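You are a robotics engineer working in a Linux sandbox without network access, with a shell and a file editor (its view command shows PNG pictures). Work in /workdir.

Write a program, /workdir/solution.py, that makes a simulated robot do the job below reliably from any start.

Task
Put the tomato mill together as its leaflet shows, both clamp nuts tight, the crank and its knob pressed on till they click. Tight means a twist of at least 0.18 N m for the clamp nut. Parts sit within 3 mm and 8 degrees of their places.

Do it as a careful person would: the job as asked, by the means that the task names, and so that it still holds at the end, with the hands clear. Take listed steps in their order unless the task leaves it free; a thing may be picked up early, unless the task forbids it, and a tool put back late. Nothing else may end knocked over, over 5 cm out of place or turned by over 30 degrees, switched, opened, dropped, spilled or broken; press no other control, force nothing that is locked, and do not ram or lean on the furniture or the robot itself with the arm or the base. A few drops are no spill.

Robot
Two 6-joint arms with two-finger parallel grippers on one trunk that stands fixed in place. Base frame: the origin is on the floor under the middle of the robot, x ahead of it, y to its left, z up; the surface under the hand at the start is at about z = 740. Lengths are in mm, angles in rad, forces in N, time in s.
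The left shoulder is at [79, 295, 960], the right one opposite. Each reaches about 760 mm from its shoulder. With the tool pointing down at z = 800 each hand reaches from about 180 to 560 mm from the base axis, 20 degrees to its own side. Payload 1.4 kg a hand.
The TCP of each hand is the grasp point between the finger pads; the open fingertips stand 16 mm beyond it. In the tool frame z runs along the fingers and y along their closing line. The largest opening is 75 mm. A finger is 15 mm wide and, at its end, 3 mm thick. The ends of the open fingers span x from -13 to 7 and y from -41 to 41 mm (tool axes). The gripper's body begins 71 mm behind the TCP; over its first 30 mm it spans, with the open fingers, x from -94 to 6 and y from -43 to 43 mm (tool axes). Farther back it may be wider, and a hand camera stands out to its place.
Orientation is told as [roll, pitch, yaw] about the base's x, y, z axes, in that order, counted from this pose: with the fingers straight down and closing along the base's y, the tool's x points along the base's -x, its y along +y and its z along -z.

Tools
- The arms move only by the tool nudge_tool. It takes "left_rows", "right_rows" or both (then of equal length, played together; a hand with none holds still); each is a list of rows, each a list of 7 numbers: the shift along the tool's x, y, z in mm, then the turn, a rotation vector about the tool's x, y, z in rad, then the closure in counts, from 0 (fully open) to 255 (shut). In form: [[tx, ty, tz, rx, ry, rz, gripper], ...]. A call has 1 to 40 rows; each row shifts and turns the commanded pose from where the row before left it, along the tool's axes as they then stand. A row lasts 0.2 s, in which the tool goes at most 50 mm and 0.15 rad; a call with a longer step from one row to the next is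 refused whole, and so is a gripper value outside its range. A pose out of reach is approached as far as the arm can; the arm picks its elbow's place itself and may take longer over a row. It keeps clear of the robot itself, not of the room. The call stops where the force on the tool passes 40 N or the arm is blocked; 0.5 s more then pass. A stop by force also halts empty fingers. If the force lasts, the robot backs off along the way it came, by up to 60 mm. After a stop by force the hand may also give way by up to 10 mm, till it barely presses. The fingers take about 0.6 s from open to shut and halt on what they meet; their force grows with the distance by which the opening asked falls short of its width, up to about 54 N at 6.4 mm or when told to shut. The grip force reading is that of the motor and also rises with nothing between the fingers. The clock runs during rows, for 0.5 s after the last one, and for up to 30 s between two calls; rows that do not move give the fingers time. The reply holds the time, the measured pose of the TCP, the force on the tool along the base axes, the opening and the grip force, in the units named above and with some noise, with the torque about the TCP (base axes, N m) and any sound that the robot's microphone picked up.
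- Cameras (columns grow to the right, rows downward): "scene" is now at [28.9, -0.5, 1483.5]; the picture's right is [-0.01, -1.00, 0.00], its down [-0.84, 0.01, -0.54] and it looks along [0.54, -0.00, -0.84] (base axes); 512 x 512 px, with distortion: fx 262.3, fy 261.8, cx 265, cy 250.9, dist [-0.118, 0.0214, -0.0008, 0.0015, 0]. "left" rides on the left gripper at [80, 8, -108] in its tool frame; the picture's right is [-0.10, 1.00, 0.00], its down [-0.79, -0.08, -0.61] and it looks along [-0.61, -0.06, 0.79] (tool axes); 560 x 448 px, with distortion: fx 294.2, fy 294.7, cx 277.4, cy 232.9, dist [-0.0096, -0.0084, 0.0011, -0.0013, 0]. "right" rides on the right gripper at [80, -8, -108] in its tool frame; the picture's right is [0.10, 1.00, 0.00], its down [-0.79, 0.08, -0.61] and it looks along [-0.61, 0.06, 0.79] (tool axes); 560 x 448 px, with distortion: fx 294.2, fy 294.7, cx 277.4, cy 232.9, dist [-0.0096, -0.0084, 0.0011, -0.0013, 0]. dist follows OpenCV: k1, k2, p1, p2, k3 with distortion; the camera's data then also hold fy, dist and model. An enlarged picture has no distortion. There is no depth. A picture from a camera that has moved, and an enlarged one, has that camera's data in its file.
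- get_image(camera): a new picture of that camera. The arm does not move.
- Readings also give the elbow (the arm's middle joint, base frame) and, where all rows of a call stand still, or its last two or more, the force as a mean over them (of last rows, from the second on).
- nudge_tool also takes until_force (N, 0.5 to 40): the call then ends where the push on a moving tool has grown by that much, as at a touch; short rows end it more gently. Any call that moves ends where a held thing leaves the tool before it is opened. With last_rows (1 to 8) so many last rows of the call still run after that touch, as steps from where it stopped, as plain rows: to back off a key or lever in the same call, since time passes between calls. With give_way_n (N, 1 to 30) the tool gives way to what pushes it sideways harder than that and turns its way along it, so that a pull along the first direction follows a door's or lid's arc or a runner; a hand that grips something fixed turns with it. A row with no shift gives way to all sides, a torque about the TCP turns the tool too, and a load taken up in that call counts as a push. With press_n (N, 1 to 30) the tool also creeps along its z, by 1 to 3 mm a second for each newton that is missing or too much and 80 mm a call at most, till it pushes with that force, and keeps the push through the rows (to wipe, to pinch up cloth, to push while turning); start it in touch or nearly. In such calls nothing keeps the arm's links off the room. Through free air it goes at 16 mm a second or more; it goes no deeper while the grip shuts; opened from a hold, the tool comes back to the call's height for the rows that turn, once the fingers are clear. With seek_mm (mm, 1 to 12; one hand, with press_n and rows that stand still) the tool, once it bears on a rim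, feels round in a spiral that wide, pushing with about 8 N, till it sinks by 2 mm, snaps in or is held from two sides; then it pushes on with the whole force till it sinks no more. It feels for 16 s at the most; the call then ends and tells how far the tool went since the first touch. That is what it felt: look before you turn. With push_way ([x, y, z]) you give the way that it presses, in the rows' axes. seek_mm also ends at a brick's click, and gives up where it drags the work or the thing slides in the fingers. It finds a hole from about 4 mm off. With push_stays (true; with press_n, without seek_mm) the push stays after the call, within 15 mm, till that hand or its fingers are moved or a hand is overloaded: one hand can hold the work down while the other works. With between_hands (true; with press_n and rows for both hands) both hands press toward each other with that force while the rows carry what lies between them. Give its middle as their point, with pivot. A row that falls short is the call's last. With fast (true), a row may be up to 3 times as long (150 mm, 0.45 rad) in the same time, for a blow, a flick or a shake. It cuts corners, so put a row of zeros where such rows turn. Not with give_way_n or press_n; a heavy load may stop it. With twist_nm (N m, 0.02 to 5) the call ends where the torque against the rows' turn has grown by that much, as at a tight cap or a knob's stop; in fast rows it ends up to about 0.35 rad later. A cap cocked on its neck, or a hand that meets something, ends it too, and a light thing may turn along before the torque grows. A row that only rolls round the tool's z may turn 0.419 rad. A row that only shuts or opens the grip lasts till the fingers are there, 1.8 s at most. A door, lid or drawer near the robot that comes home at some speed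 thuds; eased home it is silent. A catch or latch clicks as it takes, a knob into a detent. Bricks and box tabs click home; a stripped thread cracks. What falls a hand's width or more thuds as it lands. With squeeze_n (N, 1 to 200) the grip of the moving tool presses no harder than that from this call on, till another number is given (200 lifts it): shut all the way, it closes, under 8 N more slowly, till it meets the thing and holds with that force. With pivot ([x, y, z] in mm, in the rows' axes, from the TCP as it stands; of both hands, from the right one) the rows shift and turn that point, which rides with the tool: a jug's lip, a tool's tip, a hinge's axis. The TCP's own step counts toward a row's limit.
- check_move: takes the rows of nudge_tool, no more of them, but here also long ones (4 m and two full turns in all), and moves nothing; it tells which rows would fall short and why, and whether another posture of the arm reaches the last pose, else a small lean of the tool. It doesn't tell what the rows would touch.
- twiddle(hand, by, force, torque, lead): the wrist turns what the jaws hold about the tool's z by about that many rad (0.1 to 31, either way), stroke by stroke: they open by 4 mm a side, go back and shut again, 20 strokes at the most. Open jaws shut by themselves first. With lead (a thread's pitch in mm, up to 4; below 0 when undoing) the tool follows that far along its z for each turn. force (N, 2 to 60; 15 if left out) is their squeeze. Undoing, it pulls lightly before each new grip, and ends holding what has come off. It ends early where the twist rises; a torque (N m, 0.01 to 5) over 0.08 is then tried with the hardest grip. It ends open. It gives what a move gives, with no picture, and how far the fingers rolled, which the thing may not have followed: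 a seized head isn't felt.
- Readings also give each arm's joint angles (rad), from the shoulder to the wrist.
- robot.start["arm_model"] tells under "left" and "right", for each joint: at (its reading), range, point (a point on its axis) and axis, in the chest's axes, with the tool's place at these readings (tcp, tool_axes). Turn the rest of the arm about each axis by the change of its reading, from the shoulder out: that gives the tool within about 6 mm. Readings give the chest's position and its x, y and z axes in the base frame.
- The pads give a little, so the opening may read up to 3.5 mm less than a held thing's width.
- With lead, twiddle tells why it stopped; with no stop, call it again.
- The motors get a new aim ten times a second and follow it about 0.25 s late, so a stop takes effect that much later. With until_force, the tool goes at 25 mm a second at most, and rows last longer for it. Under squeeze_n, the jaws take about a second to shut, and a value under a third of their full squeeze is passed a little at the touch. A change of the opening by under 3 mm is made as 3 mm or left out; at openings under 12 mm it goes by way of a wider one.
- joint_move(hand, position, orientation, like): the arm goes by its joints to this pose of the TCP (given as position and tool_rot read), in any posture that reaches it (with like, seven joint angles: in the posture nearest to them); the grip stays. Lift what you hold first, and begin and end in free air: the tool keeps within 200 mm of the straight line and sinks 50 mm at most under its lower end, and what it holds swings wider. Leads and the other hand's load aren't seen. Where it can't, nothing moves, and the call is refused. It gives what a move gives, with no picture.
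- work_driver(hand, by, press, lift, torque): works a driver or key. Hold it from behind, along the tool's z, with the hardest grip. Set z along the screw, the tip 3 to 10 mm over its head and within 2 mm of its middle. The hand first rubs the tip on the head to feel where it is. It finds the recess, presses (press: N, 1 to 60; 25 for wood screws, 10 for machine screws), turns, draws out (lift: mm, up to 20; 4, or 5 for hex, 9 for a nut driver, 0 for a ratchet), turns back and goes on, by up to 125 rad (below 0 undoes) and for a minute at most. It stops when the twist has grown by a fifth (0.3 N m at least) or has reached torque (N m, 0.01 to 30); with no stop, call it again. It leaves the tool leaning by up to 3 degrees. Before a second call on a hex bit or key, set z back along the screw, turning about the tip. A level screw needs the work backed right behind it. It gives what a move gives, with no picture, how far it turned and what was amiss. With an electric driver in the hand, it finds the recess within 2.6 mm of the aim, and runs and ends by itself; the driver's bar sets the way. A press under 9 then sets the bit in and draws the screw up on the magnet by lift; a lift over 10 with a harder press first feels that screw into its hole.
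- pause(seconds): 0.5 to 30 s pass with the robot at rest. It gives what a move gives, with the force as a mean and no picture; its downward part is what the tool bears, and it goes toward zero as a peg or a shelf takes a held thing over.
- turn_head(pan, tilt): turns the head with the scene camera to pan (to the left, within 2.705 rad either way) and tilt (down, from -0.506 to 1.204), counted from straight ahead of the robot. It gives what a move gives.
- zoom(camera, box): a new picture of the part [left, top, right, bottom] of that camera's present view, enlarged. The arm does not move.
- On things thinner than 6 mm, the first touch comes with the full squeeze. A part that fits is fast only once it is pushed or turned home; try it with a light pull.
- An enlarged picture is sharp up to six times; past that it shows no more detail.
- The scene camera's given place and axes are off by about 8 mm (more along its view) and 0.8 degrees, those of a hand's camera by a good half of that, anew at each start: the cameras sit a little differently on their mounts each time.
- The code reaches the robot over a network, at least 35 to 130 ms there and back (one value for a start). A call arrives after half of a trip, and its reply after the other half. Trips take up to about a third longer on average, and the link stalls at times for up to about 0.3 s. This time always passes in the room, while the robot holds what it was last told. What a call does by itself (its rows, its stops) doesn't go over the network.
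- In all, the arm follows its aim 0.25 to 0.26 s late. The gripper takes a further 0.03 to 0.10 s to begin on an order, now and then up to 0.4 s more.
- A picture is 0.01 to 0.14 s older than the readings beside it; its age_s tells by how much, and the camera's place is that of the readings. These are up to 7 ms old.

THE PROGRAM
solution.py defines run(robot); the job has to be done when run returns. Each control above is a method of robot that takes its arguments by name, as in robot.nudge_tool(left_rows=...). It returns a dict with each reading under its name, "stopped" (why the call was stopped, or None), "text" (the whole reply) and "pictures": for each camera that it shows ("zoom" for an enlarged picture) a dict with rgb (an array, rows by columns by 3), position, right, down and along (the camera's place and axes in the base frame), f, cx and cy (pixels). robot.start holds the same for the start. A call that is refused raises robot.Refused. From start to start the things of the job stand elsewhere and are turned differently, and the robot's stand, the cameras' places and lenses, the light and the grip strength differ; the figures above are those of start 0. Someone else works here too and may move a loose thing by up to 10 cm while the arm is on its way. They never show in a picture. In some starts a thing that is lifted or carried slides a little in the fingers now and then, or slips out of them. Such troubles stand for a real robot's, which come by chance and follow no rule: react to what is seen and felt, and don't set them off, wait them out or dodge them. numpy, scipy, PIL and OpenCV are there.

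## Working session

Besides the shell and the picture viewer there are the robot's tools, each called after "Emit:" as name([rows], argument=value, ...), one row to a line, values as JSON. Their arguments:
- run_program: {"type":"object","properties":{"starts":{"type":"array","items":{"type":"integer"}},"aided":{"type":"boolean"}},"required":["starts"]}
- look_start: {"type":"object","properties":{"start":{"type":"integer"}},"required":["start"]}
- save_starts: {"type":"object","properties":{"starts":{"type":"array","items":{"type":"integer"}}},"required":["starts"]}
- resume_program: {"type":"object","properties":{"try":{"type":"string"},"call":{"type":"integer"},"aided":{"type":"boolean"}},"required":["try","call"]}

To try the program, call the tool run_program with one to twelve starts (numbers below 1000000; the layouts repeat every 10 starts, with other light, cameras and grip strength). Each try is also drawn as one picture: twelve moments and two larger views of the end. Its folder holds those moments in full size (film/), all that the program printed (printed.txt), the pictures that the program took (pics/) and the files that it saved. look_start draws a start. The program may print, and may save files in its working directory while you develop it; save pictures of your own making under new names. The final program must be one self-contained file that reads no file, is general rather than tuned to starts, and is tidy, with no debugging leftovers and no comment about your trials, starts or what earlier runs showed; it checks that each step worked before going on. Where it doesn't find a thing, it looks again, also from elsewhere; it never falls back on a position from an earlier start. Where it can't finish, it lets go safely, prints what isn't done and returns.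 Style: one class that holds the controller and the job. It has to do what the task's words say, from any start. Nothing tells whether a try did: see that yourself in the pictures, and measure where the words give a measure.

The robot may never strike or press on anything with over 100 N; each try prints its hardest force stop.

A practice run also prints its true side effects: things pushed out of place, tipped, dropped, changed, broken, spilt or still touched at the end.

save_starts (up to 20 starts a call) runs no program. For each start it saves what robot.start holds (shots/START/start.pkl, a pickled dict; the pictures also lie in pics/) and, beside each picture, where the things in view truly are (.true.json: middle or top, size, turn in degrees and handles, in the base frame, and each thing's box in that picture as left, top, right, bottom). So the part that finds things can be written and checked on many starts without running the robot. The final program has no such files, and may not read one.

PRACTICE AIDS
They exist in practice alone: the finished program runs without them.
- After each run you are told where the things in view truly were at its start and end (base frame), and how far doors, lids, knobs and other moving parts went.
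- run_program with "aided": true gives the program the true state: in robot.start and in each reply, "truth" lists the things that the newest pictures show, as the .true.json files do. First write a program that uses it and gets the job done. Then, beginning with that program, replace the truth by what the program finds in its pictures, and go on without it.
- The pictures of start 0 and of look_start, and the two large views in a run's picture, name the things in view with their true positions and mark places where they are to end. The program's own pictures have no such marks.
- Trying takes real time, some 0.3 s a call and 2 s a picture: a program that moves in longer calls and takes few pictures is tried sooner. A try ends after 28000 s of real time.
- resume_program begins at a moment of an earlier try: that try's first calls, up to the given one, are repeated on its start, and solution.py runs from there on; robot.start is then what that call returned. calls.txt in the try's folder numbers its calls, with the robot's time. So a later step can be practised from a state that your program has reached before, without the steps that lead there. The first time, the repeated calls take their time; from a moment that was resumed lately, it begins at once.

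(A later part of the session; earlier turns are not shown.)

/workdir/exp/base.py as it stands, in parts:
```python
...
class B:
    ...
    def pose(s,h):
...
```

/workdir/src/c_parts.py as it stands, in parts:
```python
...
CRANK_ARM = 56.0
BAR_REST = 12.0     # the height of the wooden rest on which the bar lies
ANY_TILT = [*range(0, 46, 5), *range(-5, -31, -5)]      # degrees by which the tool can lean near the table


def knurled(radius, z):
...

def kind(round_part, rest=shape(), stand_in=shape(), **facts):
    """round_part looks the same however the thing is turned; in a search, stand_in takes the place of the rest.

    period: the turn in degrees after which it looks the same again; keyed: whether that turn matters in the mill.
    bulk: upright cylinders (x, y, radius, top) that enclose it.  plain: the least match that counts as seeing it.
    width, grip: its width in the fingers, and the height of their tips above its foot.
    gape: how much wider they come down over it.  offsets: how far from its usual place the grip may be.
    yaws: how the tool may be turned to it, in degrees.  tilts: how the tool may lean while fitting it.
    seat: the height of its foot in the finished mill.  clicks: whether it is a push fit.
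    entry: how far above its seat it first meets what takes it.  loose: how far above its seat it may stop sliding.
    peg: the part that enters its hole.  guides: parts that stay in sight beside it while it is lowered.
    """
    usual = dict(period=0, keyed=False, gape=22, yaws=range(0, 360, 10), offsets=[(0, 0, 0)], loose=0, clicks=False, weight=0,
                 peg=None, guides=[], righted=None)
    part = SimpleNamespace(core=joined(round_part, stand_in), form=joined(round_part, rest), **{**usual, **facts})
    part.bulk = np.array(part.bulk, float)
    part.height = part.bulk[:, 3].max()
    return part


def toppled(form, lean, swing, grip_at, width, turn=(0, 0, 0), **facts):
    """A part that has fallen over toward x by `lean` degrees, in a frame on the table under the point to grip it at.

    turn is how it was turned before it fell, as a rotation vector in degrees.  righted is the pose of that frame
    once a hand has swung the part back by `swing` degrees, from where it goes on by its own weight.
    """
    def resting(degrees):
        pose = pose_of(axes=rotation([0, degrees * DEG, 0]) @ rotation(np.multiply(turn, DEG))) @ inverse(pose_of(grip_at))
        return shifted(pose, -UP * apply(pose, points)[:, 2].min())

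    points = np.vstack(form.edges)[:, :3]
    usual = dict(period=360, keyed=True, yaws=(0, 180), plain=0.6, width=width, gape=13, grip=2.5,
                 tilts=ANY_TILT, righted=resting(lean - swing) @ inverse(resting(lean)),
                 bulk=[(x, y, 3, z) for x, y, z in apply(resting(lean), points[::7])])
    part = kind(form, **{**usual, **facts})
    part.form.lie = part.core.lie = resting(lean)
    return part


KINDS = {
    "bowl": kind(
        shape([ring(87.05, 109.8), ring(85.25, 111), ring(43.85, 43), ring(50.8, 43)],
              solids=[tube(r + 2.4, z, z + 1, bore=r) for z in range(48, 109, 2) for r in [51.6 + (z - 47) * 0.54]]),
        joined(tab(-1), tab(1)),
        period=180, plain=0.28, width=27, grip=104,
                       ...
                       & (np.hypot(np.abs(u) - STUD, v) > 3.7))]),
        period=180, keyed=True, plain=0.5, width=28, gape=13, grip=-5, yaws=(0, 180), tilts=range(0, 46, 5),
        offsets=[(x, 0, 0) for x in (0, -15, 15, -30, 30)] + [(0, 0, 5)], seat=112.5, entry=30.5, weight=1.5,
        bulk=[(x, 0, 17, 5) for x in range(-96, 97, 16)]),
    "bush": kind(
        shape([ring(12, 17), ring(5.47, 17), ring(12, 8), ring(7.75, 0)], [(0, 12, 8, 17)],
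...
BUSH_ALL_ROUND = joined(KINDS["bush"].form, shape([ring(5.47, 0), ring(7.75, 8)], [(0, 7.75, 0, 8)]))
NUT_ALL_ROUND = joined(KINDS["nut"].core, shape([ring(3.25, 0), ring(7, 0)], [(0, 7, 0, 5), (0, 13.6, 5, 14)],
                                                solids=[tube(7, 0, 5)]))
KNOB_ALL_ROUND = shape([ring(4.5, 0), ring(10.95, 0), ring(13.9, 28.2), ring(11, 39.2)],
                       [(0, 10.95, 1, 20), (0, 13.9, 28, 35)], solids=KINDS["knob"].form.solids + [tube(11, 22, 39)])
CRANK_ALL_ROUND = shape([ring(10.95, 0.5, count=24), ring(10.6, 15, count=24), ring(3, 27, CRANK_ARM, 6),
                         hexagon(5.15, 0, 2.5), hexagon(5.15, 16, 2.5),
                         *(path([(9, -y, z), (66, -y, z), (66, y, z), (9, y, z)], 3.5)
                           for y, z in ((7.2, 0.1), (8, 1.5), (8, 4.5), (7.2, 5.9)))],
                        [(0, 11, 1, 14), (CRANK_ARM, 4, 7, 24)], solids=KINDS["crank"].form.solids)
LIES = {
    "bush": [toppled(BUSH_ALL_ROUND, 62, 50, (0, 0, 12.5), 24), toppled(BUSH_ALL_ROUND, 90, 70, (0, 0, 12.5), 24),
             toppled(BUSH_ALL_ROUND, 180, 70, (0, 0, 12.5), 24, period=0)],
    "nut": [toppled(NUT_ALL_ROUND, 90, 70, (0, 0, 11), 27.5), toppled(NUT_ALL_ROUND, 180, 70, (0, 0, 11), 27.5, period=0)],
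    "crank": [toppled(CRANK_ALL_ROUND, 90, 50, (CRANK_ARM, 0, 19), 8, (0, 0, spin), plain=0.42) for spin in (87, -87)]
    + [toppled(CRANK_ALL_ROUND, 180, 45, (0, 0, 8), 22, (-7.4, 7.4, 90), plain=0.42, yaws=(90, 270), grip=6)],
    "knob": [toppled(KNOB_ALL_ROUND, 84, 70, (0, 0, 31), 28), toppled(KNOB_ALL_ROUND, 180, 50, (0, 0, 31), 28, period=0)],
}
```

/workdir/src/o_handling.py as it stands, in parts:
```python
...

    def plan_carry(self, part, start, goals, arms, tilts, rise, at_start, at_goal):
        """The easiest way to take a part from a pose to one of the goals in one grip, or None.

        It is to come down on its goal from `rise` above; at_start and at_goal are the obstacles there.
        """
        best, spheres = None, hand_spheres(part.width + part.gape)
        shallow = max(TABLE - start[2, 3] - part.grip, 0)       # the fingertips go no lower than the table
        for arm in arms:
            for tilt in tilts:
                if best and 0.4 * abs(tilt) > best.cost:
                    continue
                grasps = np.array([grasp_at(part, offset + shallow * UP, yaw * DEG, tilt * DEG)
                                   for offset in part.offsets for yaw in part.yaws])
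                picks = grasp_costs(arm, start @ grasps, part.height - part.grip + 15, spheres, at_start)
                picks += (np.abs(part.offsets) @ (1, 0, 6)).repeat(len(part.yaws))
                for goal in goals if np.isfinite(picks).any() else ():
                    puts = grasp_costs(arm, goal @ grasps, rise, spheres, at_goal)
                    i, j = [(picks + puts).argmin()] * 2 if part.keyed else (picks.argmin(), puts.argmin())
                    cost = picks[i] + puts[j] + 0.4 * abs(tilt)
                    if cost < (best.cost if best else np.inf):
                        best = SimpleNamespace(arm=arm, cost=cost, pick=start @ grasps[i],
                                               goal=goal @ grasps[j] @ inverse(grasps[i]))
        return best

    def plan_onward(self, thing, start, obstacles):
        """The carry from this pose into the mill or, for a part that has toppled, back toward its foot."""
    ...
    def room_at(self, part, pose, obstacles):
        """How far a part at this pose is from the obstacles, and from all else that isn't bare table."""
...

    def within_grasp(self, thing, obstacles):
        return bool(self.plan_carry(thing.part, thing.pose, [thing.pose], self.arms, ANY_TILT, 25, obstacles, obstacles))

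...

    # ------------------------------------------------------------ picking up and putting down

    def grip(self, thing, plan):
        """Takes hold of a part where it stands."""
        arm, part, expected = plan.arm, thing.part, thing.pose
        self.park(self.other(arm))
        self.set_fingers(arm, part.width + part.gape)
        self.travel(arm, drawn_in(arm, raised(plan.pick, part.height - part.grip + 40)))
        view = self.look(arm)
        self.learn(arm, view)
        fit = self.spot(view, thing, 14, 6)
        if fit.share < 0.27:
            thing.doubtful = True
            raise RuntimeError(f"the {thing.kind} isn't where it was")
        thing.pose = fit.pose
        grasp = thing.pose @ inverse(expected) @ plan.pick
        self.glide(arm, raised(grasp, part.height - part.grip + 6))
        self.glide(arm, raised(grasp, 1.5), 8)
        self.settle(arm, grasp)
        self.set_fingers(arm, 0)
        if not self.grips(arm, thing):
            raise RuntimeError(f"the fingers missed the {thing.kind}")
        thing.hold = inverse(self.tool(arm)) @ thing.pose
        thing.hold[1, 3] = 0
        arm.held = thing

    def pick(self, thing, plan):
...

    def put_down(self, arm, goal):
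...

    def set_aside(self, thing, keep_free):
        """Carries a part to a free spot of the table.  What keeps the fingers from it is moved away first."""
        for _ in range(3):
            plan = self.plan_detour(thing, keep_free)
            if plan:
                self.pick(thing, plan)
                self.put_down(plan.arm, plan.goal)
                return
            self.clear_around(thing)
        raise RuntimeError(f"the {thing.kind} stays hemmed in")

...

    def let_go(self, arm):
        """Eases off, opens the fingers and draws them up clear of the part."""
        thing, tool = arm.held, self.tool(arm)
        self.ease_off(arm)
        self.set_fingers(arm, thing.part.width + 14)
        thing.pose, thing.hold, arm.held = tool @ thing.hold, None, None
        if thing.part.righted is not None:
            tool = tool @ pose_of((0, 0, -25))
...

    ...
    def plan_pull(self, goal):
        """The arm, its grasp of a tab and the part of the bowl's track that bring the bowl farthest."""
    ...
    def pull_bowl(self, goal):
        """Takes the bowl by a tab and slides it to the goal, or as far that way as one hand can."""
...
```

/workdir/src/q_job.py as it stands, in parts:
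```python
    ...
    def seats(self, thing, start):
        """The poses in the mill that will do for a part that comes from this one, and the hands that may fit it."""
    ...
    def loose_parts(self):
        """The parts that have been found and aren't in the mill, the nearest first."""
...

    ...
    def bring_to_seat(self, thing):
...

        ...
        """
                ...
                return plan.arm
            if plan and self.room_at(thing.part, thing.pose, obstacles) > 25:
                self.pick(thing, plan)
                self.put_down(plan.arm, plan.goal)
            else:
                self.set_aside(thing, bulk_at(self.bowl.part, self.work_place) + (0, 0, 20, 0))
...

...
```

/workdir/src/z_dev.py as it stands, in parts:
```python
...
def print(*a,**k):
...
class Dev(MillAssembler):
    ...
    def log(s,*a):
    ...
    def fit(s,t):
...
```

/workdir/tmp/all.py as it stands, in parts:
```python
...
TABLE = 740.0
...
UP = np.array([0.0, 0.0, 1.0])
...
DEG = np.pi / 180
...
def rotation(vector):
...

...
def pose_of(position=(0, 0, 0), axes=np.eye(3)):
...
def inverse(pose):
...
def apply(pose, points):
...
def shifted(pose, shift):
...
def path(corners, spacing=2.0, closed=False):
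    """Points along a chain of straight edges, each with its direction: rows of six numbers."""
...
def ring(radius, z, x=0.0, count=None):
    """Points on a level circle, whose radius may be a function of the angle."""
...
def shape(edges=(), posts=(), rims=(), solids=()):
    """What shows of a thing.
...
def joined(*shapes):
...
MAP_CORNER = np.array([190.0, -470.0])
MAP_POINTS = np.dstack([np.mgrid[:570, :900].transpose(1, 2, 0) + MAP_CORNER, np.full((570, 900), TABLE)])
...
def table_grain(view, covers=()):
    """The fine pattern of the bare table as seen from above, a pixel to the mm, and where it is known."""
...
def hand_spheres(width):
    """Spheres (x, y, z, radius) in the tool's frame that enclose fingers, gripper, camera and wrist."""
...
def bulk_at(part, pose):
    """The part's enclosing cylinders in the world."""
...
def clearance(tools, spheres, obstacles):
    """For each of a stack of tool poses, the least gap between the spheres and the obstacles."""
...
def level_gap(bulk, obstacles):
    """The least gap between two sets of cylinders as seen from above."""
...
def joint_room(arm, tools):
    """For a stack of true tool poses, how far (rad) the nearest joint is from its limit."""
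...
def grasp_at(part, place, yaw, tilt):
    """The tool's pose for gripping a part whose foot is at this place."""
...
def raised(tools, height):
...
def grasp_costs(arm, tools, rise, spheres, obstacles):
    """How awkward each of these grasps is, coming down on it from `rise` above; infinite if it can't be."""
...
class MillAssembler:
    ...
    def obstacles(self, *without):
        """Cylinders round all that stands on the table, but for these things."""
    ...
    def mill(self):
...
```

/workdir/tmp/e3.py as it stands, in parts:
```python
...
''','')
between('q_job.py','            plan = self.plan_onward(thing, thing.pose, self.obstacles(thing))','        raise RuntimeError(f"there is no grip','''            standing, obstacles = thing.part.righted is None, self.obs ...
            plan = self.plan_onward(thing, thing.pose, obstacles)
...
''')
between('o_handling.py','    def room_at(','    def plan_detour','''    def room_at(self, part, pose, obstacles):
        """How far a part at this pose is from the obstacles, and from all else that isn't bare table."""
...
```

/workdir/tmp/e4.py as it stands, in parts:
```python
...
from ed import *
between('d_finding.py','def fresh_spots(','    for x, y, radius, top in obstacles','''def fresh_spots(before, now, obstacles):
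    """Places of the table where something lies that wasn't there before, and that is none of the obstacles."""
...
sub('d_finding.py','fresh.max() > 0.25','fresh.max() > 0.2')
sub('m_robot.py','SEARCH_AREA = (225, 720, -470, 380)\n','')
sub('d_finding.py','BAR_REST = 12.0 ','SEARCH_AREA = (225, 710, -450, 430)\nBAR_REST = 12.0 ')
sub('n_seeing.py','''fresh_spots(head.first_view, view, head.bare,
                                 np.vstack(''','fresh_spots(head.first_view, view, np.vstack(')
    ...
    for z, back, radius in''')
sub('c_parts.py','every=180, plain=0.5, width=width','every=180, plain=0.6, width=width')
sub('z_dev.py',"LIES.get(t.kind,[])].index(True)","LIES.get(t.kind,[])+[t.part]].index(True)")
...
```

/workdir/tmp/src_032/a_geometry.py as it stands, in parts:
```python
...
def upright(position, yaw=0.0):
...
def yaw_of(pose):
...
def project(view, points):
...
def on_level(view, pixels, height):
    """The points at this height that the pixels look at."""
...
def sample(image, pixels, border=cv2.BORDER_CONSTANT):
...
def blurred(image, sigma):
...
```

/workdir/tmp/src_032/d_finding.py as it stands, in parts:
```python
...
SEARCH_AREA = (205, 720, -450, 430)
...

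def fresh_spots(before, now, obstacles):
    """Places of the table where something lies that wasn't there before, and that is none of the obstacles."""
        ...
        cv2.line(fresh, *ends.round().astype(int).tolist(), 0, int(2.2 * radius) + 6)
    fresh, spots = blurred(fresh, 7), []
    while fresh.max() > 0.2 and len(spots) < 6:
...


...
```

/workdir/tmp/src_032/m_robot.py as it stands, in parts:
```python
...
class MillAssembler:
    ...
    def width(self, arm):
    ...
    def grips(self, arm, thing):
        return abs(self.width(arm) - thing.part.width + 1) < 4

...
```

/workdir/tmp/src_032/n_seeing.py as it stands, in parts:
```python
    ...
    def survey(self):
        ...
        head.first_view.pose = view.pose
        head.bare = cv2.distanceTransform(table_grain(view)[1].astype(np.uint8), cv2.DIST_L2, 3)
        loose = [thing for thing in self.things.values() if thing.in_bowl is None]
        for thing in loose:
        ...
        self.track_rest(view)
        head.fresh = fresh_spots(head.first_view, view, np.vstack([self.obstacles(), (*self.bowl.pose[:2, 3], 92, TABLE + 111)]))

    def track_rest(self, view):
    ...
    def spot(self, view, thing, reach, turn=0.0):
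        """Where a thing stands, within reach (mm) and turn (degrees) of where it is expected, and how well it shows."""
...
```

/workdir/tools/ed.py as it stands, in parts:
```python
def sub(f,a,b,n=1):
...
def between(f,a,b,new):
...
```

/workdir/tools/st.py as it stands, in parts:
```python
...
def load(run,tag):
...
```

```bash
cd /workdir && ls runs/033_start90/*.pkl | tr '\n' ' '; cat tools/dv.py | head -60; cat > tmp/w6.py <<'E'
import sys,re; sys.path.insert(0,'tools')
from st import *
ims=[]
for tag,name in (('rec131','disc'),('rec743','crank')):
    m=load('033_start90',tag); t=m.things[name]; now=m.obstacles(t)
    print(name,'within',m.within_grasp(t,now),'onward',bool(m.plan_onward(t,t.pose,now)),'room',m.room_at(t.part,t.pose,now), 'w/o mill',m.within_grasp(t,m.obstacles(t,*m.mill())))
    im=np.dstack([np.clip(m.head.bare*3,0,255)]*3).astype(np.uint8).copy()
    for x,y,r,z in m.obstacles(): cv2.circle(im,(int(y-MAP_CORNER[1]),int(x-MAP_CORNER[0])),int(r),(255,0,0),1)
    ims.append(np.ascontiguousarray(im[::-1,::-1]))
cv2.imwrite('tmp/a.png',cv2.resize(np.hstack(ims),None,fx=.7,fy=.7))
E
python3 tmp/w6.py; tools/l 033_start90 695 711 | cut -c1-200
```

```text
runs/033_start90/fits.pkl runs/033_start90/rec.pkl runs/033_start90/state_bar.pkl runs/033_start90/state_bush.pkl runs/033_start90/state_disc.pkl runs/033_start90/state_end.pkl runs/033_start90/state_nut1.pkl runs/033_start90/state_nut2.pkl runs/033_start90/state_paddle.pkl runs/033_start90/state_rec1057.pkl runs/033_start90/state_rec131.pkl runs/033_start90/state_rec207.pkl runs/033_start90/state_rec267.pkl runs/033_start90/state_rec409.pkl runs/033_start90/state_rec437.pkl runs/033_start90/state_rec505.pkl runs/033_start90/state_rec647.pkl runs/033_start90/state_rec674.pkl runs/033_start90/state_rec743.pkl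 runs/033_start90/state_rec805.pkl runs/033_start90/state_rec865.pkl runs/033_start90/state_rec935.pkl runs/033_start90/state_rec995.pkl import glob, pickle, sys, json, time
import numpy as np, cv2
from PIL import Image
np.set_printoptions(precision=2, suppress=True, linewidth=200)
_s=''.join(open(_f).read() for _f in sorted(glob.glob('/workdir/src/[a-y]_*.py'))); open('/workdir/tmp/all.py','w').write(_s); exec(compile(_s,'/workdir/tmp/all.py','exec'))
def draw(view,items,size=480,margin=25,box=None):
    P=[project(view,outline(f,p,view.pose[:3,3],c[0] if c else ())[0]) for f,p,*c in items]
    if box is None:
        A=np.vstack(P); H,W=view.clear.shape; A=A[(A>0).all(1)&(A<[W,H]).all(1)]
        if not len(A): A=np.array([[0,0],[W,H]])
        lo,hi=A.min(0)-margin,A.max(0)+margin
    else: lo,hi=np.array(box[:2],float),np.array(box[2:],float)
    k=size/(hi-lo).max(); o=(lo+hi)/2-size/2/k
    im=cv2.warpAffine(np.clip(view.rgb,0,255).astype(np.uint8),np.array([[k,0,-o[0]*k],[0,k,-o[1]*k]]),(size,size),flags=cv2.INTER_CUBIC)
    for p,col in zip(P,[(0,255,0),(0,120,255),(255,255,0),(255,0,255),(0,255,255)]*5):
        for u in (p-o)*k:
            if np.abs(u).max()<1e4: cv2.circle(im,(int(u[0]*16),int(u[1]*16)),10,col,-1,cv2.LINE_AA,4)
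    return im
def label(im,t):
    cv2.putText(im,t,(3,13),0,.42,(0,0,0),3); cv2.putText(im,t,(3,13),0,.42,(255,255,0),1); return im
def save(ims,cols,f='/workdir/tmp/a.png'):
    ims=list(ims)
    while len(ims)%cols: ims.append(ims[0]*0)
    Image.fromarray(np.vstack([np.hstack(ims[i:i+cols]) for i in range(0,len(ims),cols)])).save(f)
def records(run):
    out=[]
    with open(f'/workdir/runs/{run}/rec.pkl','rb') as f:
        while True:
            try: out.append(pickle.load(f))
            except (EOFError,pickle.UnpicklingError): break
    return out
def dec(rep):
    return dict(rep,pictures={k:dict(v,rgb=cv2.imdecode(v['rgb'],1)) for k,v in rep['pictures'].items()})
def pic(rep): return list(dec(rep)['pictures'].values())[0]
def truth_poses(T):
    out=[]
    for t in T:
        n=t['name'].split()[-1]
        if n not in KINDS: continue
        a=t['yaw']*DEG; d=np.array([np.cos(a),np.sin(a),0]); c=np.array([*t['centre'][:2],t['foot_top_z'][0]])
        if n=='crank': c=c-28.3*d
        if n=='bowl': c=c+51*d; a+=np.pi/2
        out.append((n,upright(c,a)))
    return out
disc within True onward True room -35.0 w/o mill True
crank within False onward False room 12.0 w/o mill True
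695 t1150 FOUND crank [194 374 116 296] [248.9 169.1 740.0] y148.7 l0.0 lie 90 [(0.51, 90), (0.42, 171)]
695 t1150 fit search_table [248.9 169.1 740.0] y148.7 l0.0 share 0.38 n194
695 t1150 PULL from [405.7 10.9 740.7] y-87.2 l0.0
696 t1164 grip l [253.2 253.3 950.3] y-60.1 l10.2 lag [1.3 2.4 -0.3] F [-1.1 -0.3 -0.7] Fm [0.8 -0.3 0.4] w 50.0 
697 t1167 mv9 l [398.6 116.1 908.0] y-86.9 l10.1 lag [2.0 1.4 -1.4] F [0.3 -0.1 0.3] Fm [] w 50.0 
698 t1167 fit track_mill [405.7 11.3 740.7] y-0.1 l0.0 share 0.57 n856
699 t1168 mv3 l [402.7 116.7 876.8] y-87.6 l10.1 lag [0.2 2.7 -2.7] F [0.9 -1.1 1.7] Fm [] w 50.0 
700 t1168 fit track_mill [407.1 13.3 740.7] y0.2 l0.0 share 0.53 n633
701 t1169 mv2 l [401.7 121.7 863.0] y-87.6 l10.1 lag [0.3 0.9 -4.1] F [0.3 1.2 0.0] Fm [] w 50.0 
702 t1170 mv1 l [401.0 121.5 861.2] y-87.2 l9.8 lag [1.0 -0.4 -3.6] F [-0.5 -0.1 0.1] Fm [] w 50.0 
703 t1171 mv1 l [400.8 120.8 860.2] y-87.2 l9.8 lag [2.0 -1.1 -2.3] F [-2.6 1.2 -0.7] Fm [] w 50.0 
704 t1172 mv1 l [403.1 119.9 860.4] y-87.3 l10.2 lag [0.5 -0.9 -1.3] F [0.8 -0.3 -0.6] Fm [] w 50.0 
705 t1173 mv1 l [401.9 120.2 861.1] y-87.3 l10.0 lag [0.6 -1.1 -0.9] F [-1.0 0.3 -0.5] Fm [] w 50.0 
706 t1174 grip l [401.2 119.8 861.1] y-87.0 l9.9 lag [1.3 -0.7 -0.9] F [-0.3 -0.1 0.6] Fm [0.1 0.3 0.1] w 27.6 
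707 t1177 mv11 l [413.1 95.3 883.3] y-85.7 l5.3 lag [26.4 -36.0 -13.7] F [-8.6 9.7 5.4] Fm [] w 27.6 
708 t1178 mv2 l [406.9 104.5 875.5] y-85.6 l5.8 lag [6.1 -9.2 -14.6] F [-0.9 1.6 4.6] Fm [] w 27.6 
709 t1180 grip l [412.7 98.0 872.8] y-85.7 l5.0 lag [0.4 -2.6 -12.0] F [-0.5 0.0 0.9] Fm [-0.2 0.8 1.8] w 49.6 
710 t1182 mv8 l [412.2 98.3 920.7] y-85.6 l5.0 lag [0.5 -0.3 2.1] F [-3.4 2.7 -0.6] Fm [] w 49.6 
711 t1182 fit track_mill [405.4 10.6 740.7] y-0.1 l0.0 share 0.47 n963
711 t1182 PULL to [405.4 10.6 740.7] y-86.8 l0.0
711 t1182 PULL from [405.4 10.6 740.7] y-86.8 l0.0
```

View /workdir/tmp/a.png

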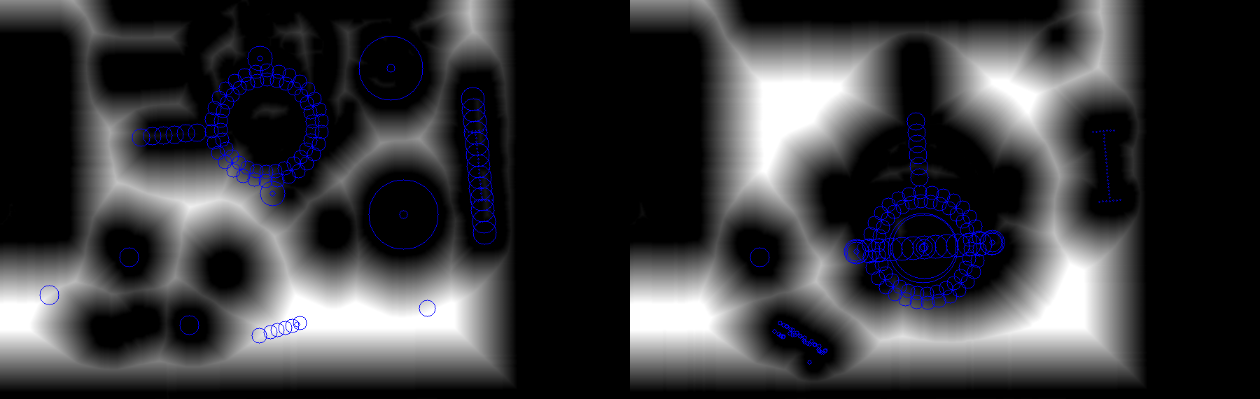

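```bash
cd /workdir && cat > tmp/w6.py <<'E'
import sys,re; sys.path.insert(0,'tools')
from st import *
m=load('033_start90','rec743'); t=m.things['crank']; now=m.obstacles(t); part=t.part
for arm in m.arms:
  for yaw in (0,180):
    G=np.array([t.pose@grasp_at(part,np.zeros(3),yaw*DEG,k*DEG) for k in range(-30,46,15)])
    print(arm.name,yaw,'room',joint_room(arm,G),joint_room(arm,raised(G,35)),'gap',clearance(G,hand_spheres(21),now).round())
E
python3 tmp/w6.py; sed -n '/^def table_grain/,/^def /p' src/e_calibration.py; grep -n "MAP_" src/e_calibration.py | head -4
```

```text
left 0 room [-1.06 -1.08 -1.1  -1.12 -1.14 -1.15] [-1.06 -1.08 -1.11 -1.12 -1.14 -1.15] gap [-85. -40. -13.  -1. -20. -55.]
left 180 room [ 0.45  0.76  0.64  0.38  0.11 -0.14] [ 0.35  0.63  0.68  0.42  0.16 -0.1 ] gap [-43. -19. -13. -38. -57. -75.]
right 0 room [-0.54 -0.42 -0.02  0.13  0.19  0.15] [-0.54 -0.54 -0.07  0.08  0.14  0.12] gap [-85. -40. -13.  -1. -20. -55.]
right 180 room [ 0.1   0.16  0.15  0.04 -0.23 -0.54] [ 0.09  0.13  0.1  -0.02 -0.34 -0.54] gap [-43. -19. -13. -38. -57. -75.]
def table_grain(view, covers=()):
    """The fine pattern of the bare table as seen from above, a pixel to the mm, and where it is known."""
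    smooth = blurred(view.rgb, 1.5)
    grey = np.log(smooth.mean(2) + 5)
    tint = (smooth[..., 0] - smooth[..., 2]) / (smooth.sum(2) + 10)
    slope = np.hypot(cv2.Sobel(grey, -1, 1, 0), cv2.Sobel(grey, -1, 0, 1)) / 8
    pixels = project(view, MAP_POINTS)
    coarse = MAP_POINTS[3::6, 3::6]
    free = (view.pose[2, 3] - TABLE > 0.5 * np.linalg.norm(coarse - view.pose[:3, 3], axis=2)).ravel()
    for cover in covers:
        free &= ~hidden(*cover, coarse.reshape(-1, 3), view.pose[:3, 3])
    even = cv2.erode(((slope < 0.02) * view.clear).astype(np.float32), np.ones((7, 7)), borderValue=0)
    known = (sample(even, pixels) > 0.99) & np.kron(free.reshape(coarse.shape[:2]), np.ones((6, 6), bool))
    middle = known & (np.abs(MAP_POINTS[..., 1]) < 260) & (MAP_POINTS[..., 0] > 230)
    grey, tint = sample(grey, pixels), sample(blurred(tint, 1.5), pixels)
    if middle.any():
        known &= (np.abs(tint - np.median(tint[middle])) < 0.04) & (np.abs(grey - np.median(grey[middle]) + 0.15) < 0.55)
    known = cv2.erode(known.astype(np.float32), np.ones((3, 3)))

    def mean_around(image, sigma):
        return blurred(image * known, sigma) / (blurred(known, sigma) + 1e-3)

    grain = sample(blurred(np.log(view.rgb.mean(2) + 5), 0.7), pixels)
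    grain -= grain.max()
    grain = mean_around(grain, 1.3) - mean_around(grain, 5)
    return np.clip(grain - mean_around(grain, 5), -0.03, 0.03) * known, known


def grain_matches(seen, chart, reach):
5:MAP_CORNER = np.array([190.0, -470.0])
6:MAP_POINTS = np.dstack([np.mgrid[:570, :900].transpose(1, 2, 0) + MAP_CORNER, np.full((570, 900), TABLE)])
17:    pixels = project(view, MAP_POINTS)
18:    coarse = MAP_POINTS[3::6, 3::6]
```

```bash
cd /workdir && f(){ grep -E "PICK|TROUBLE|FOUND|TRUTH| grip " runs/$1/log.txt | awk -v a=$2 -v b=$3 '$1>a && $1<b' | sed -E 's/TRUTH.*(crank[^;]*;).*/TRUTH \1/; s/ lag.* w / w /; s/ t[0-9]+ r[0-9]+//' | cut -c1-170; }; f 033_start93 443 585; echo; f 033_start94 427 525
```

```text
444   grip l [492.4 311.3 816.3] y-3.0 l18.4 w 0.0 
444 TROUBLE Trouble: the held thing left the tool.
445 TRUTH crank [536 228] y-92 t90 z[738 760];
447   grip l [490.5 310.8 815.2] y-3.0 l18.0 w 18.0 
456   grip l [250.4 451.9 1000.1] y30.0 l0.5 w 75.0 
459 FOUND crank [573 753 -75 105] None lie 0 []
460   grip l [565.2 96.4 953.7] y-65.0 l32.5 w 75.0 
463 FOUND crank [462 642 159 339] [535.9 198.6 740.0] y178.1 l0.0 lie 90 [(0.58, 90)]
463 PICK crank left [535.9 198.6 740.0] y178.1 l0.0 tool [535.1 198.6 759.4] y-1.9 l10.0 goal [380.0 320.0 740.0] y178.1 l0.0 cost 5.8
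464   grip l [513.3 298.9 947.2] y-60.6 l11.7 w 20.6 
466   fit grip [535.9 196.4 740.0] y178.4 l0.0 share 0.42 n197
473   grip l [536.5 196.1 765.9] y-1.5 l10.6 w 6.4 
480   grip l [378.3 319.5 766.3] y-2.9 l10.6 w 22.4 
483   grip l [373.2 321.2 824.3] y-3.1 l10.5 w 75.0 
486 FOUND crank [290 470 230 410] [379.7 322.3 740.0] y177.1 l0.0 lie 90 [(0.57, 90)]
486 PICK crank left [379.7 322.3 740.0] y177.1 l0.0 tool [376.1 322.4 759.6] y-2.9 l30.0 goal [373.3 322.6 753.9] y177.1 l50.0 cost 12.1
487   grip l [350.4 371.8 947.9] y-60.2 l10.0 w 20.8 
489   fit grip [380.1 318.9 740.0] y178.3 l0.0 share 0.49 n211
496   grip l [375.8 319.4 758.8] y-1.7 l30.0 w 0.0 
496 TROUBLE Trouble: the fingers missed the crank.
497 TRUTH crank [401 348] y-93 t0 z[740 767];
499   grip l [375.4 316.2 758.7] y-1.4 l29.9 w 17.8 
508   grip l [250.5 449.9 998.6] y30.0 l0.5 w 74.6 
511 FOUND crank [319 499 284 464] [409.4 373.7 740.0] y-93.6 l0.0 lie 0 [(0.69, 0), (0.51, 171)]
511 PICK crank left [409.4 373.7 740.0] y-93.6 l0.0 tool [408.2 373.2 765.1] y26.4 l15.0 goal [402.9 9.3 869.7] y-178.9 l0.0 cost 6.6
512   grip l [379.2 426.9 950.3] y-60.0 l10.0 w 42.6 
518   grip l [409.8 373.1 765.6] y26.0 l15.2 w 18.6 
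521   grip l [454.6 214.5 921.2] y-13.2 l14.8 w 0.0 
521 TROUBLE Trouble: the held thing left the tool.
522 TRUTH crank [456 257] y-80 t90 z[738 760];
524   grip l [455.0 214.8 921.0] y-13.3 l14.9 w 18.0 
533   grip l [254.1 451.1 996.8] y29.4 l0.5 w 75.0 
536 FOUND crank [574 754 -74 106] None lie 0 []
537   grip l [565.6 95.6 951.6] y-65.4 l32.6 w 75.0 
540   grip l [398.8 16.7 946.2] y-60.4 l10.1 w 75.0 
543 FOUND crank [363 543 190 370] [471.3 233.9 740.0] y9.6 l0.0 lie 90 [(0.58, 90)]
543 PICK crank left [471.3 233.9 740.0] y9.6 l0.0 tool [471.3 233.9 758.5] y9.6 l0.0 goal [400.0 340.0 740.0] y9.6 l0.0 cost 0.4
544   grip l [424.0 329.7 949.5] y-60.0 l10.0 w 21.0 
546   fit grip [470.2 227.9 740.0] y9.9 l0.0 share 0.31 n198
550   grip l [471.0 226.9 758.8] y10.0 l0.4 w 6.8 
557   grip l [401.3 338.8 758.6] y9.2 l0.6 w 21.6 
560   grip l [402.5 340.9 817.3] y9.1 l0.6 w 75.0 
563 FOUND crank [312 492 250 430] [401.5 340.4 740.0] y9.6 l0.0 lie 90 [(0.6, 90)]
563 PICK crank left [401.5 340.4 740.0] y9.6 l0.0 tool [402.8 340.6 759.6] y9.6 l15.0 goal [407.9 341.5 753.9] y9.6 l50.0 cost 6.0
564   grip l [371.6 391.7 949.0] y-60.4 l9.8 w 20.4 
566   fit grip [401.3 334.9 740.0] y9.5 l0.0 share 0.32 n199
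571   grip l [403.2 335.6 760.4] y9.5 l14.9 w 6.8 
578   grip l [395.4 337.9 768.4] y8.6 l38.9 w 21.6 
581   grip l [375.9 337.1 820.6] y8.6 l38.2 w 75.0 
584 FOUND crank [321 501 252 432] [383.2 393.3 740.0] y-80.5 l0.0 lie 0 [(0.67, 0), (0.54, 171)]
584 PICK crank left [383.2 393.3 740.0] y-80.5 l0.0 tool [382.2 392.5 765.1] y39.5 l15.0 goal [401.9 8.7 869.7] y-179.0 l0.0 cost 7.0

428   grip l [506.0 166.0 900.1] y-64.9 l11.0 w 0.0 
428 TROUBLE Trouble: the held thing left the tool.
429 TRUTH crank [498 225] y73 t90 z[738 760];
431   grip l [505.7 165.7 901.5] y-64.9 l11.0 w 18.0 
440   grip l [249.5 446.7 1002.6] y29.9 l0.2 w 74.9 
443 FOUND crank [567 747 -77 103] None lie 0 []
444   grip l [565.6 91.9 952.2] y-64.2 l30.1 w 74.9 
447   grip l [393.9 12.9 949.3] y-60.3 l9.6 w 74.9 
450 FOUND crank [420 600 113 293] [510.5 259.5 740.0] y163.7 l0.0 lie 90 [(0.45, 90)]
450 PICK crank left [510.5 259.5 740.0] y163.7 l0.0 tool [510.5 259.5 758.5] y-16.3 l0.0 goal [340.0 300.0 740.0] y123.7 l0.0 cost 3.5
451   grip l [479.2 253.6 949.2] y-59.9 l9.6 w 21.2 
453   fit grip [510.9 258.0 740.0] y162.7 l0.0 share 0.40 n199
460   grip l [508.1 258.5 768.3] y-17.1 l0.7 w 0.0 
460 TROUBLE Trouble: the fingers missed the crank.
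461 TRUTH crank [499 225] y72 t104 z[733 764];
463   grip l [509.5 258.0 770.9] y-17.1 l0.7 w 18.0 
472   grip l [251.3 450.6 999.8] y29.8 l0.3 w 74.9 
475 FOUND crank [567 747 -76 104] None lie 0 []
476   grip l [565.1 89.7 948.7] y-64.7 l30.5 w 74.9 
479   grip l [395.3 13.1 946.1] y-60.3 l9.9 w 74.9 
482 FOUND crank [426 606 114 294] [514.0 258.1 740.0] y162.6 l0.0 lie 90 [(0.46, 90)]
482 PICK crank left [514.0 258.1 740.0] y162.6 l0.0 tool [514.0 258.1 758.5] y-17.4 l0.0 goal [340.0 280.0 740.0] y162.6 l0.0 cost 1.8
483   grip l [486.2 253.0 949.2] y-59.9 l9.7 w 21.2 
485   fit grip [514.3 256.5 740.0] y162.0 l0.0 share 0.43 n205
492   grip l [515.4 257.8 765.7] y-17.8 l0.2 w 6.5 
499   grip l [339.0 281.5 765.9] y-17.1 l0.8 w 21.6 
502   grip l [341.8 279.9 827.0] y-16.7 l0.4 w 74.9 
505 FOUND crank [250 430 191 371] [340.1 280.0 740.0] y163.3 l0.0 lie 90 [(0.56, 90)]
505 PICK crank left [340.1 280.0 740.0] y163.3 l0.0 tool [336.6 281.1 759.6] y-16.7 l30.0 goal [334.0 281.9 753.9] y163.3 l50.0 cost 31.8
506   grip l [310.7 331.0 948.1] y-59.7 l9.7 w 21.2 
508   fit grip [339.9 279.7 740.0] y161.7 l0.0 share 0.41 n216
511   grip l [335.4 281.1 759.5] y-18.5 l30.2 w 6.5 
518   grip l [344.9 279.3 772.0] y-14.3 l21.9 w 21.6 
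521   grip l [355.5 273.4 830.2] y-14.3 l21.8 w 74.9 
524 FOUND crank [244 424 192 372] [337.9 224.9 740.0] y75.6 l0.0 lie 0 [(0.65, 0), (0.45, 171)]
524 PICK crank left [337.9 224.9 740.0] y75.6 l0.0 tool [338.0 226.2 765.1] y-94.4 l15.0 goal [397.5 5.9 869.7] y-178.4 l0.0 cost 17.7
```

```bash
cd /workdir && python3 - <<'E'
import sys; sys.path.insert(0,'tools')
from ed import *
between('c_parts.py','def kind(','KINDS = {','''def kind(round_part, rest=shape(), stand_in=shape(), **facts):
    """round_part looks the same however the thing is turned; in a search, stand_in takes the place of the rest.

    period: the turn in degrees after which it looks the same again.  keyed: whether that turn matters in the mill.
    bulk: upright cylinders (x, y, radius, top) that enclose it.  plain: the least match that counts as seeing it.
    width, grip: its width in the fingers, and the height of their tips above its foot.
    gape: how much wider they come down over it.  give: how much farther they may close on it.
    grasps: where and how it may be gripped, as (x, y, z, yaw in degrees).  spare_grasps: good only for moving it.
    tilts: how the tool may lean while fitting it.  weight: in N, where that counts.
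    seat: the height of its foot in the finished mill.  clicks: whether it is a push fit.
    entry: how far above its seat it first meets what takes it.  loose: how far above its seat it may stop sliding.
    peg: the part that enters its hole.  guides: parts that stay in sight beside it while it is lowered.
    """
    usual = dict(period=0, keyed=False, gape=22, give=5, grasps=[(0, 0, 0, yaw) for yaw in range(0, 360, 10)],
                 spare_grasps=[], weight=0, clicks=False, loose=0, peg=None, guides=[], righted=None)
    part = SimpleNamespace(core=joined(round_part, stand_in), form=joined(round_part, rest), **{**usual, **facts})
    part.bulk = np.array(part.bulk, float)
    part.height = part.bulk[:, 3].max()
    return part


def toppled(form, lean, swing, grip_at, width, turn=(0, 0, 0), **facts):
    """A part that has fallen over toward x by `lean` degrees, in a frame on the table under the point to grip.

    turn is how it was turned before it fell, as a rotation vector in degrees.  righted is the pose of that frame
    once a hand has swung the part back by `swing` degrees, from where it goes on by its own weight.
    """
    def resting(degrees):
        axes = rotation([0, degrees * DEG, 0]) @ rotation(np.multiply(turn, DEG))
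        pose = pose_of(axes=axes) @ inverse(pose_of(grip_at))
        return shifted(pose, -UP * apply(pose, points)[:, 2].min())

    points = np.vstack(form.edges)[:, :3]
    usual = dict(period=360, keyed=True, plain=0.6, width=width, gape=13, grip=2.5, grasps=EITHER_WAY,
                 tilts=ANY_TILT, righted=resting(lean - swing) @ inverse(resting(lean)),
                 bulk=[(x, y, 3, z) for x, y, z in apply(resting(lean), points[::7])])
    part = kind(form, **{**usual, **facts})
    part.form.lie = part.core.lie = resting(lean)
    return part


''')
sub('c_parts.py',"# degrees by which the tool can lean near the table\n","# degrees by which the tool can lean near the table\nEITHER_WAY = [(0, 0, 0, 0), (0, 0, 0, 180)]             # the two grasps that close along a part's y\n")
between('c_parts.py',"        period=180, keyed=True, plain=0.5, width=28,",'    "bush": kind(','''        period=180, keyed=True, plain=0.5, width=28, gape=13, grip=-5, tilts=range(0, 46, 5), weight=1.5,
        grasps=[(x, 0, z, yaw) for x in (0, -15, 15, -30, 30) for z in (0, 5) for yaw in (0, 180)],
        seat=112.5, entry=30.5, bulk=[(x, 0, 17, 5) for x in range(-96, 97, 16)]),
''')
between('c_parts.py',"LIES = {",None,'''LIES = {
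    "bar": [toppled(KINDS["bar"].form, 28, 0, (0, 0, 2.3), 27, (0, 0, 90), plain=0.5, grip=0.5,
                    grasps=[(0, y, 0, yaw) for y in (0, -20, 20) for yaw in (90, 270)],
                    righted=pose_of((18, 0, 0)))],      # it leans on its rest, and is drawn off that
    "bush": [toppled(BUSH_ALL_ROUND, 62, 50, (0, 0, 12.5), 24), toppled(BUSH_ALL_ROUND, 90, 70, (0, 0, 12.5), 24),
             toppled(BUSH_ALL_ROUND, 180, 70, (0, 0, 12.5), 24, period=0)],
    "nut": [toppled(NUT_ALL_ROUND, 90, 70, (0, 0, 11), 27.5),
            toppled(NUT_ALL_ROUND, 180, 70, (0, 0, 11), 27.5, period=0)],
    "crank": [*(toppled(CRANK_ALL_ROUND, 90, 50, (CRANK_ARM, 0, 19), 16, (0, 0, 87 * side), plain=0.42, give=12,
                        grasps=[(0, 0, 0, 0), (5, 0, 1.5, 180)],
                        spare_grasps=[(-11, -CRANK_ARM * side, 2, yaw) for yaw in (90, 270)]) for side in (1, -1)),
              toppled(CRANK_ALL_ROUND, 180, 45, (0, 0, 8), 22, (-7.4, 7.4, 90), plain=0.42, grip=6,
                      grasps=[(0, 0, 0, 90), (0, 0, 0, 270)])],
    "knob": [toppled(KNOB_ALL_ROUND, 84, 70, (0, 0, 31), 28),
             toppled(KNOB_ALL_ROUND, 180, 50, (0, 0, 31), 28, period=0)],
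}
''')
sub('m_robot.py',"return abs(self.width(arm) - thing.part.width + 1) < 4","return -thing.part.give < self.width(arm) - thing.part.width < 3")
between('o_handling.py',"    def plan_carry(","                for goal in goals if",'''    def plan_carry(self, part, start, goals, arms, tilts, rise, at_start, at_goal, more_grasps=()):
        """The easiest way to take a part from a pose to one of the goals in one grip, or None.

        It is to come down on its goal from `rise` above; at_start and at_goal are the obstacles there.
        """
        best, spheres, places = None, hand_spheres(part.width + part.gape), np.array([*part.grasps, *more_grasps])
        shallow = UP * max(TABLE - start[2, 3] - part.grip, 0)      # the fingertips go no lower than the table
        for arm in arms:
            for tilt in tilts:
                if best and 0.4 * abs(tilt) > best.cost:
                    continue
                grasps = np.array([grasp_at(part, place[:3] + shallow, place[3] * DEG, tilt * DEG) for place in places])
                picks = grasp_costs(arm, start @ grasps, part.height - part.grip + 15, spheres, at_start)
                picks += np.abs(places) @ (1, 1, 6, 0)
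''')
E
grep -n "shallow" src/*.py
```

```text
src/o_handling.py:10:        shallow = UP * max(TABLE - start[2, 3] - part.grip, 0)      # the fingertips go no lower than the table
src/o_handling.py:15:                grasps = np.array([grasp_at(part, place[:3] + shallow, place[3] * DEG, tilt * DEG) for place in places])
```

```bash
cd /workdir && python3 - <<'E'
import sys; sys.path.insert(0,'tools')
from ed import *
between('o_handling.py',"        best, spheres, places = None","        for arm in arms:",'''        best, spheres = None, hand_spheres(part.width + part.gape)
        places = np.array([*part.grasps, *more_grasps], float)
        places[:, 2] = np.maximum(places[:, 2], TABLE - start[2, 3] - part.grip)    # no lower than the table
''')
sub('o_handling.py',"grasp_at(part, place[:3] + shallow, place[3] * DEG, tilt * DEG)","grasp_at(part, place[:3], place[3] * DEG, tilt * DEG)")
between('o_handling.py',"    def within_grasp(","    # ------------------------------------------------------------ picking up",'''    def plan_move(self, thing, goal, *without):
        """The carry to another pose on the table, supposing that these other things were gone, or None."""
        part, around = thing.part, self.obstacles(thing, *without)
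        return self.plan_carry(part, thing.pose, [goal], self.arms, ANY_TILT, 25, around, around, part.spare_grasps)

    def free_spots(self, thing, keep_free):
        """Poses on the table at which there is room for this part, as (rank, pose), the best first."""
        part, around = thing.part, np.vstack([self.obstacles(thing), keep_free])
        turns, enough = ((0, -40, 40), 25) if part.righted is None else ((0, -40, 40, -80, 80), 45)
        spots = []
        for x, y, turn in product(range(260, 521, 20), range(-380, 381, 20), turns if part.period > 90 else [0]):
            pose = upright((x, y, TABLE), yaw_of(thing.pose) + turn * DEG)
            gap, way = self.room_at(part, pose, around), np.linalg.norm(pose[:2, 3] - thing.pose[:2, 3])
            if gap > enough - 15:
                arms = self.seats(thing, pose)[1]
                stretch = min(np.linalg.norm(pose[:2, 3] - arm.chain.points[0, :2]) for arm in arms)
                spots.append((0.2 * way + max(stretch - 370, 0) + 2 * max(65 - gap, 0) + 500 * (gap < enough), pose))
        return sorted(spots, key=lambda spot: spot[0])

    def plan_detour(self, thing, keep_free):
        """A carry to a free spot of the table from which the part can go onward, or None."""
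        later = np.vstack([self.obstacles(thing, *self.mill()), bulk_at(self.bowl.part, self.work_place)])
        plans = []
        for rank, pose in self.free_spots(thing, keep_free) if self.plan_move(thing, thing.pose) else ():
            onward = self.plan_onward(thing, pose, later)
            plan = onward and self.plan_move(thing, pose)
            if plan:
                plans.append((plan.cost + onward.cost + 0.1 * rank, plan))
            if len(plans) == 6:
                break
        return min(plans, key=lambda entry: entry[0])[1] if plans else None

''')
sub('o_handling.py',"        thing.hold[1, 3] = 0\n","        thing.hold[1, 3] = (inverse(plan.pick) @ expected)[1, 3]    # the fingers have centred it\n")
between('o_handling.py',"    def set_aside(","    def let_go(",'''    def carry(self, thing, plan):
        self.pick(thing, plan)
        self.put_down(plan.arm, plan.goal)

    def set_aside(self, thing, keep_free):
        """Carries a part to a free spot of the table.  What keeps the fingers from it is moved away first."""
        for _ in range(2):
            if not self.plan_move(thing, thing.pose):
                self.clear_around(thing)
        plan = self.plan_detour(thing, keep_free)
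        if not plan:
            raise RuntimeError(f"the {thing.kind} can't be set aside")
        self.carry(thing, plan)

    def clear_around(self, thing):
        """Moves a neighbour, or the bowl, without which the fingers would get at this part."""
        for other in self.loose_parts():
            if other is not thing and self.plan_move(thing, thing.pose, other):
                plan = self.plan_detour(other, np.array([(*thing.pose[:2, 3], 130, 0)]))
                if plan:
                    self.carry(other, plan)
                    return
        obstacles = self.obstacles(*self.mill())
        goals = sorted((shifted(self.bowl.pose, way) for way in ring(70, 0, count=16)[:, :3]),
                       key=lambda goal: -np.linalg.norm(goal[:2, 3] - thing.pose[:2, 3]))
        for goal in goals[:8] if self.plan_move(thing, thing.pose, *self.mill()) else ():
            footprint = np.vstack([bulk_at(self.bowl.part, goal), (*goal[:2, 3], 92, 0)])
            if level_gap(footprint, obstacles) > 0 and len(self.plan_pull(goal)[2]) > 7:
                self.pull_bowl(goal)
                return
        raise RuntimeError(f"there is no way to get at the {thing.kind}")

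''')
sub('q_job.py','''            if plan and self.room_at(thing.part, thing.pose, obstacles) > 25:
                self.pick(thing, plan)
                self.put_down(plan.arm, plan.goal)
''','''            if plan and (thing.kind == "bar" or self.room_at(thing.part, thing.pose, obstacles) > 25):
                self.carry(thing, plan)
''')
between('d_finding.py',"def fresh_spots(","    fresh, spots = blurred",'''def behind(view, obstacles):
    """A map of the table that is 1 where these cylinders stand or hide it from the view."""
    chart = np.zeros(MAP_POINTS.shape[:2], np.uint8)
    for x, y, radius, top in obstacles[obstacles[:, 3] > TABLE]:
        ends = (on_level(view, project(view, [(x, y, TABLE), (x, y, top)]), TABLE)[:, :2] - MAP_CORNER)[:, ::-1]
        cv2.line(chart, *ends.round().astype(int).tolist(), 1, int(2.2 * radius) + 6)
    return chart


def open_table(view, obstacles):
    """A map of how far each place is from anything that is neither bare table nor one of these obstacles."""
    known = cv2.dilate(behind(view, obstacles), cv2.getStructuringElement(cv2.MORPH_ELLIPSE, (25, 25)))
    return cv2.distanceTransform(table_grain(view)[1].astype(np.uint8) | known, cv2.DIST_L2, 3)


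def fresh_spots(before, now, obstacles):
    """Places of the table where something lies that wasn't there before, and that is none of the obstacles."""
    old, new = (np.log(sample(blurred(view.rgb, 1.5), project(view, MAP_POINTS)) + 20) for view in (before, now))
    sharp = np.hypot(*np.gradient(new, axis=(0, 1))).max(2) > 0.04
    within = ((MAP_POINTS[..., :2] > SEARCH_AREA[::2]) & (MAP_POINTS[..., :2] < SEARCH_AREA[1::2])).all(2)
    fresh = cv2.dilate((sharp & within & (np.abs(new - old).max(2) > 0.15)).astype(np.float32), np.ones((3, 3)))
''')
sub('d_finding.py',"blurred(fresh, 7), []","blurred(fresh * (1 - behind(now, obstacles)), 7), []")
sub('n_seeing.py',"        head.bare = cv2.distanceTransform(table_grain(view)[1].astype(np.uint8), cv2.DIST_L2, 3)\n","")
sub('n_seeing.py',"        head.fresh = fresh_spots(head.first_view, view, np.vstack([self.obstacles(), (*self.bowl.pose[:2, 3], 92, TABLE + 111)]))\n","""        known = np.vstack([self.obstacles(), (*self.bowl.pose[:2, 3], 92, TABLE + 111)])
        head.fresh = fresh_spots(head.first_view, view, known)
        head.bare = open_table(view, self.obstacles(*self.mill()))
""")
E
head -22 src/a_geometry.py
```

```text
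"""Assembles the tomato mill with two soft arms, guided by the head camera and the hand cameras.

Lengths are in mm and poses are 4 x 4 matrices.  The "world" is the base frame as the head camera
sees it, with the table top at z = TABLE.  A part's own frame has its origin at the middle of its foot.
"""
from types import SimpleNamespace

import cv2
import numpy as np

TABLE = 740.0
HANDS = ("left", "right")
UP = np.array([0.0, 0.0, 1.0])
FINGERS_DOWN = np.diag([-1.0, 1.0, -1.0])
DEG = np.pi / 180


# ---------------------------------------------------------------- poses

def skew(v):
    return np.array([[0.0, -v[2], v[1]], [v[2], 0.0, -v[0]], [-v[1], v[0], 0.0]])
```

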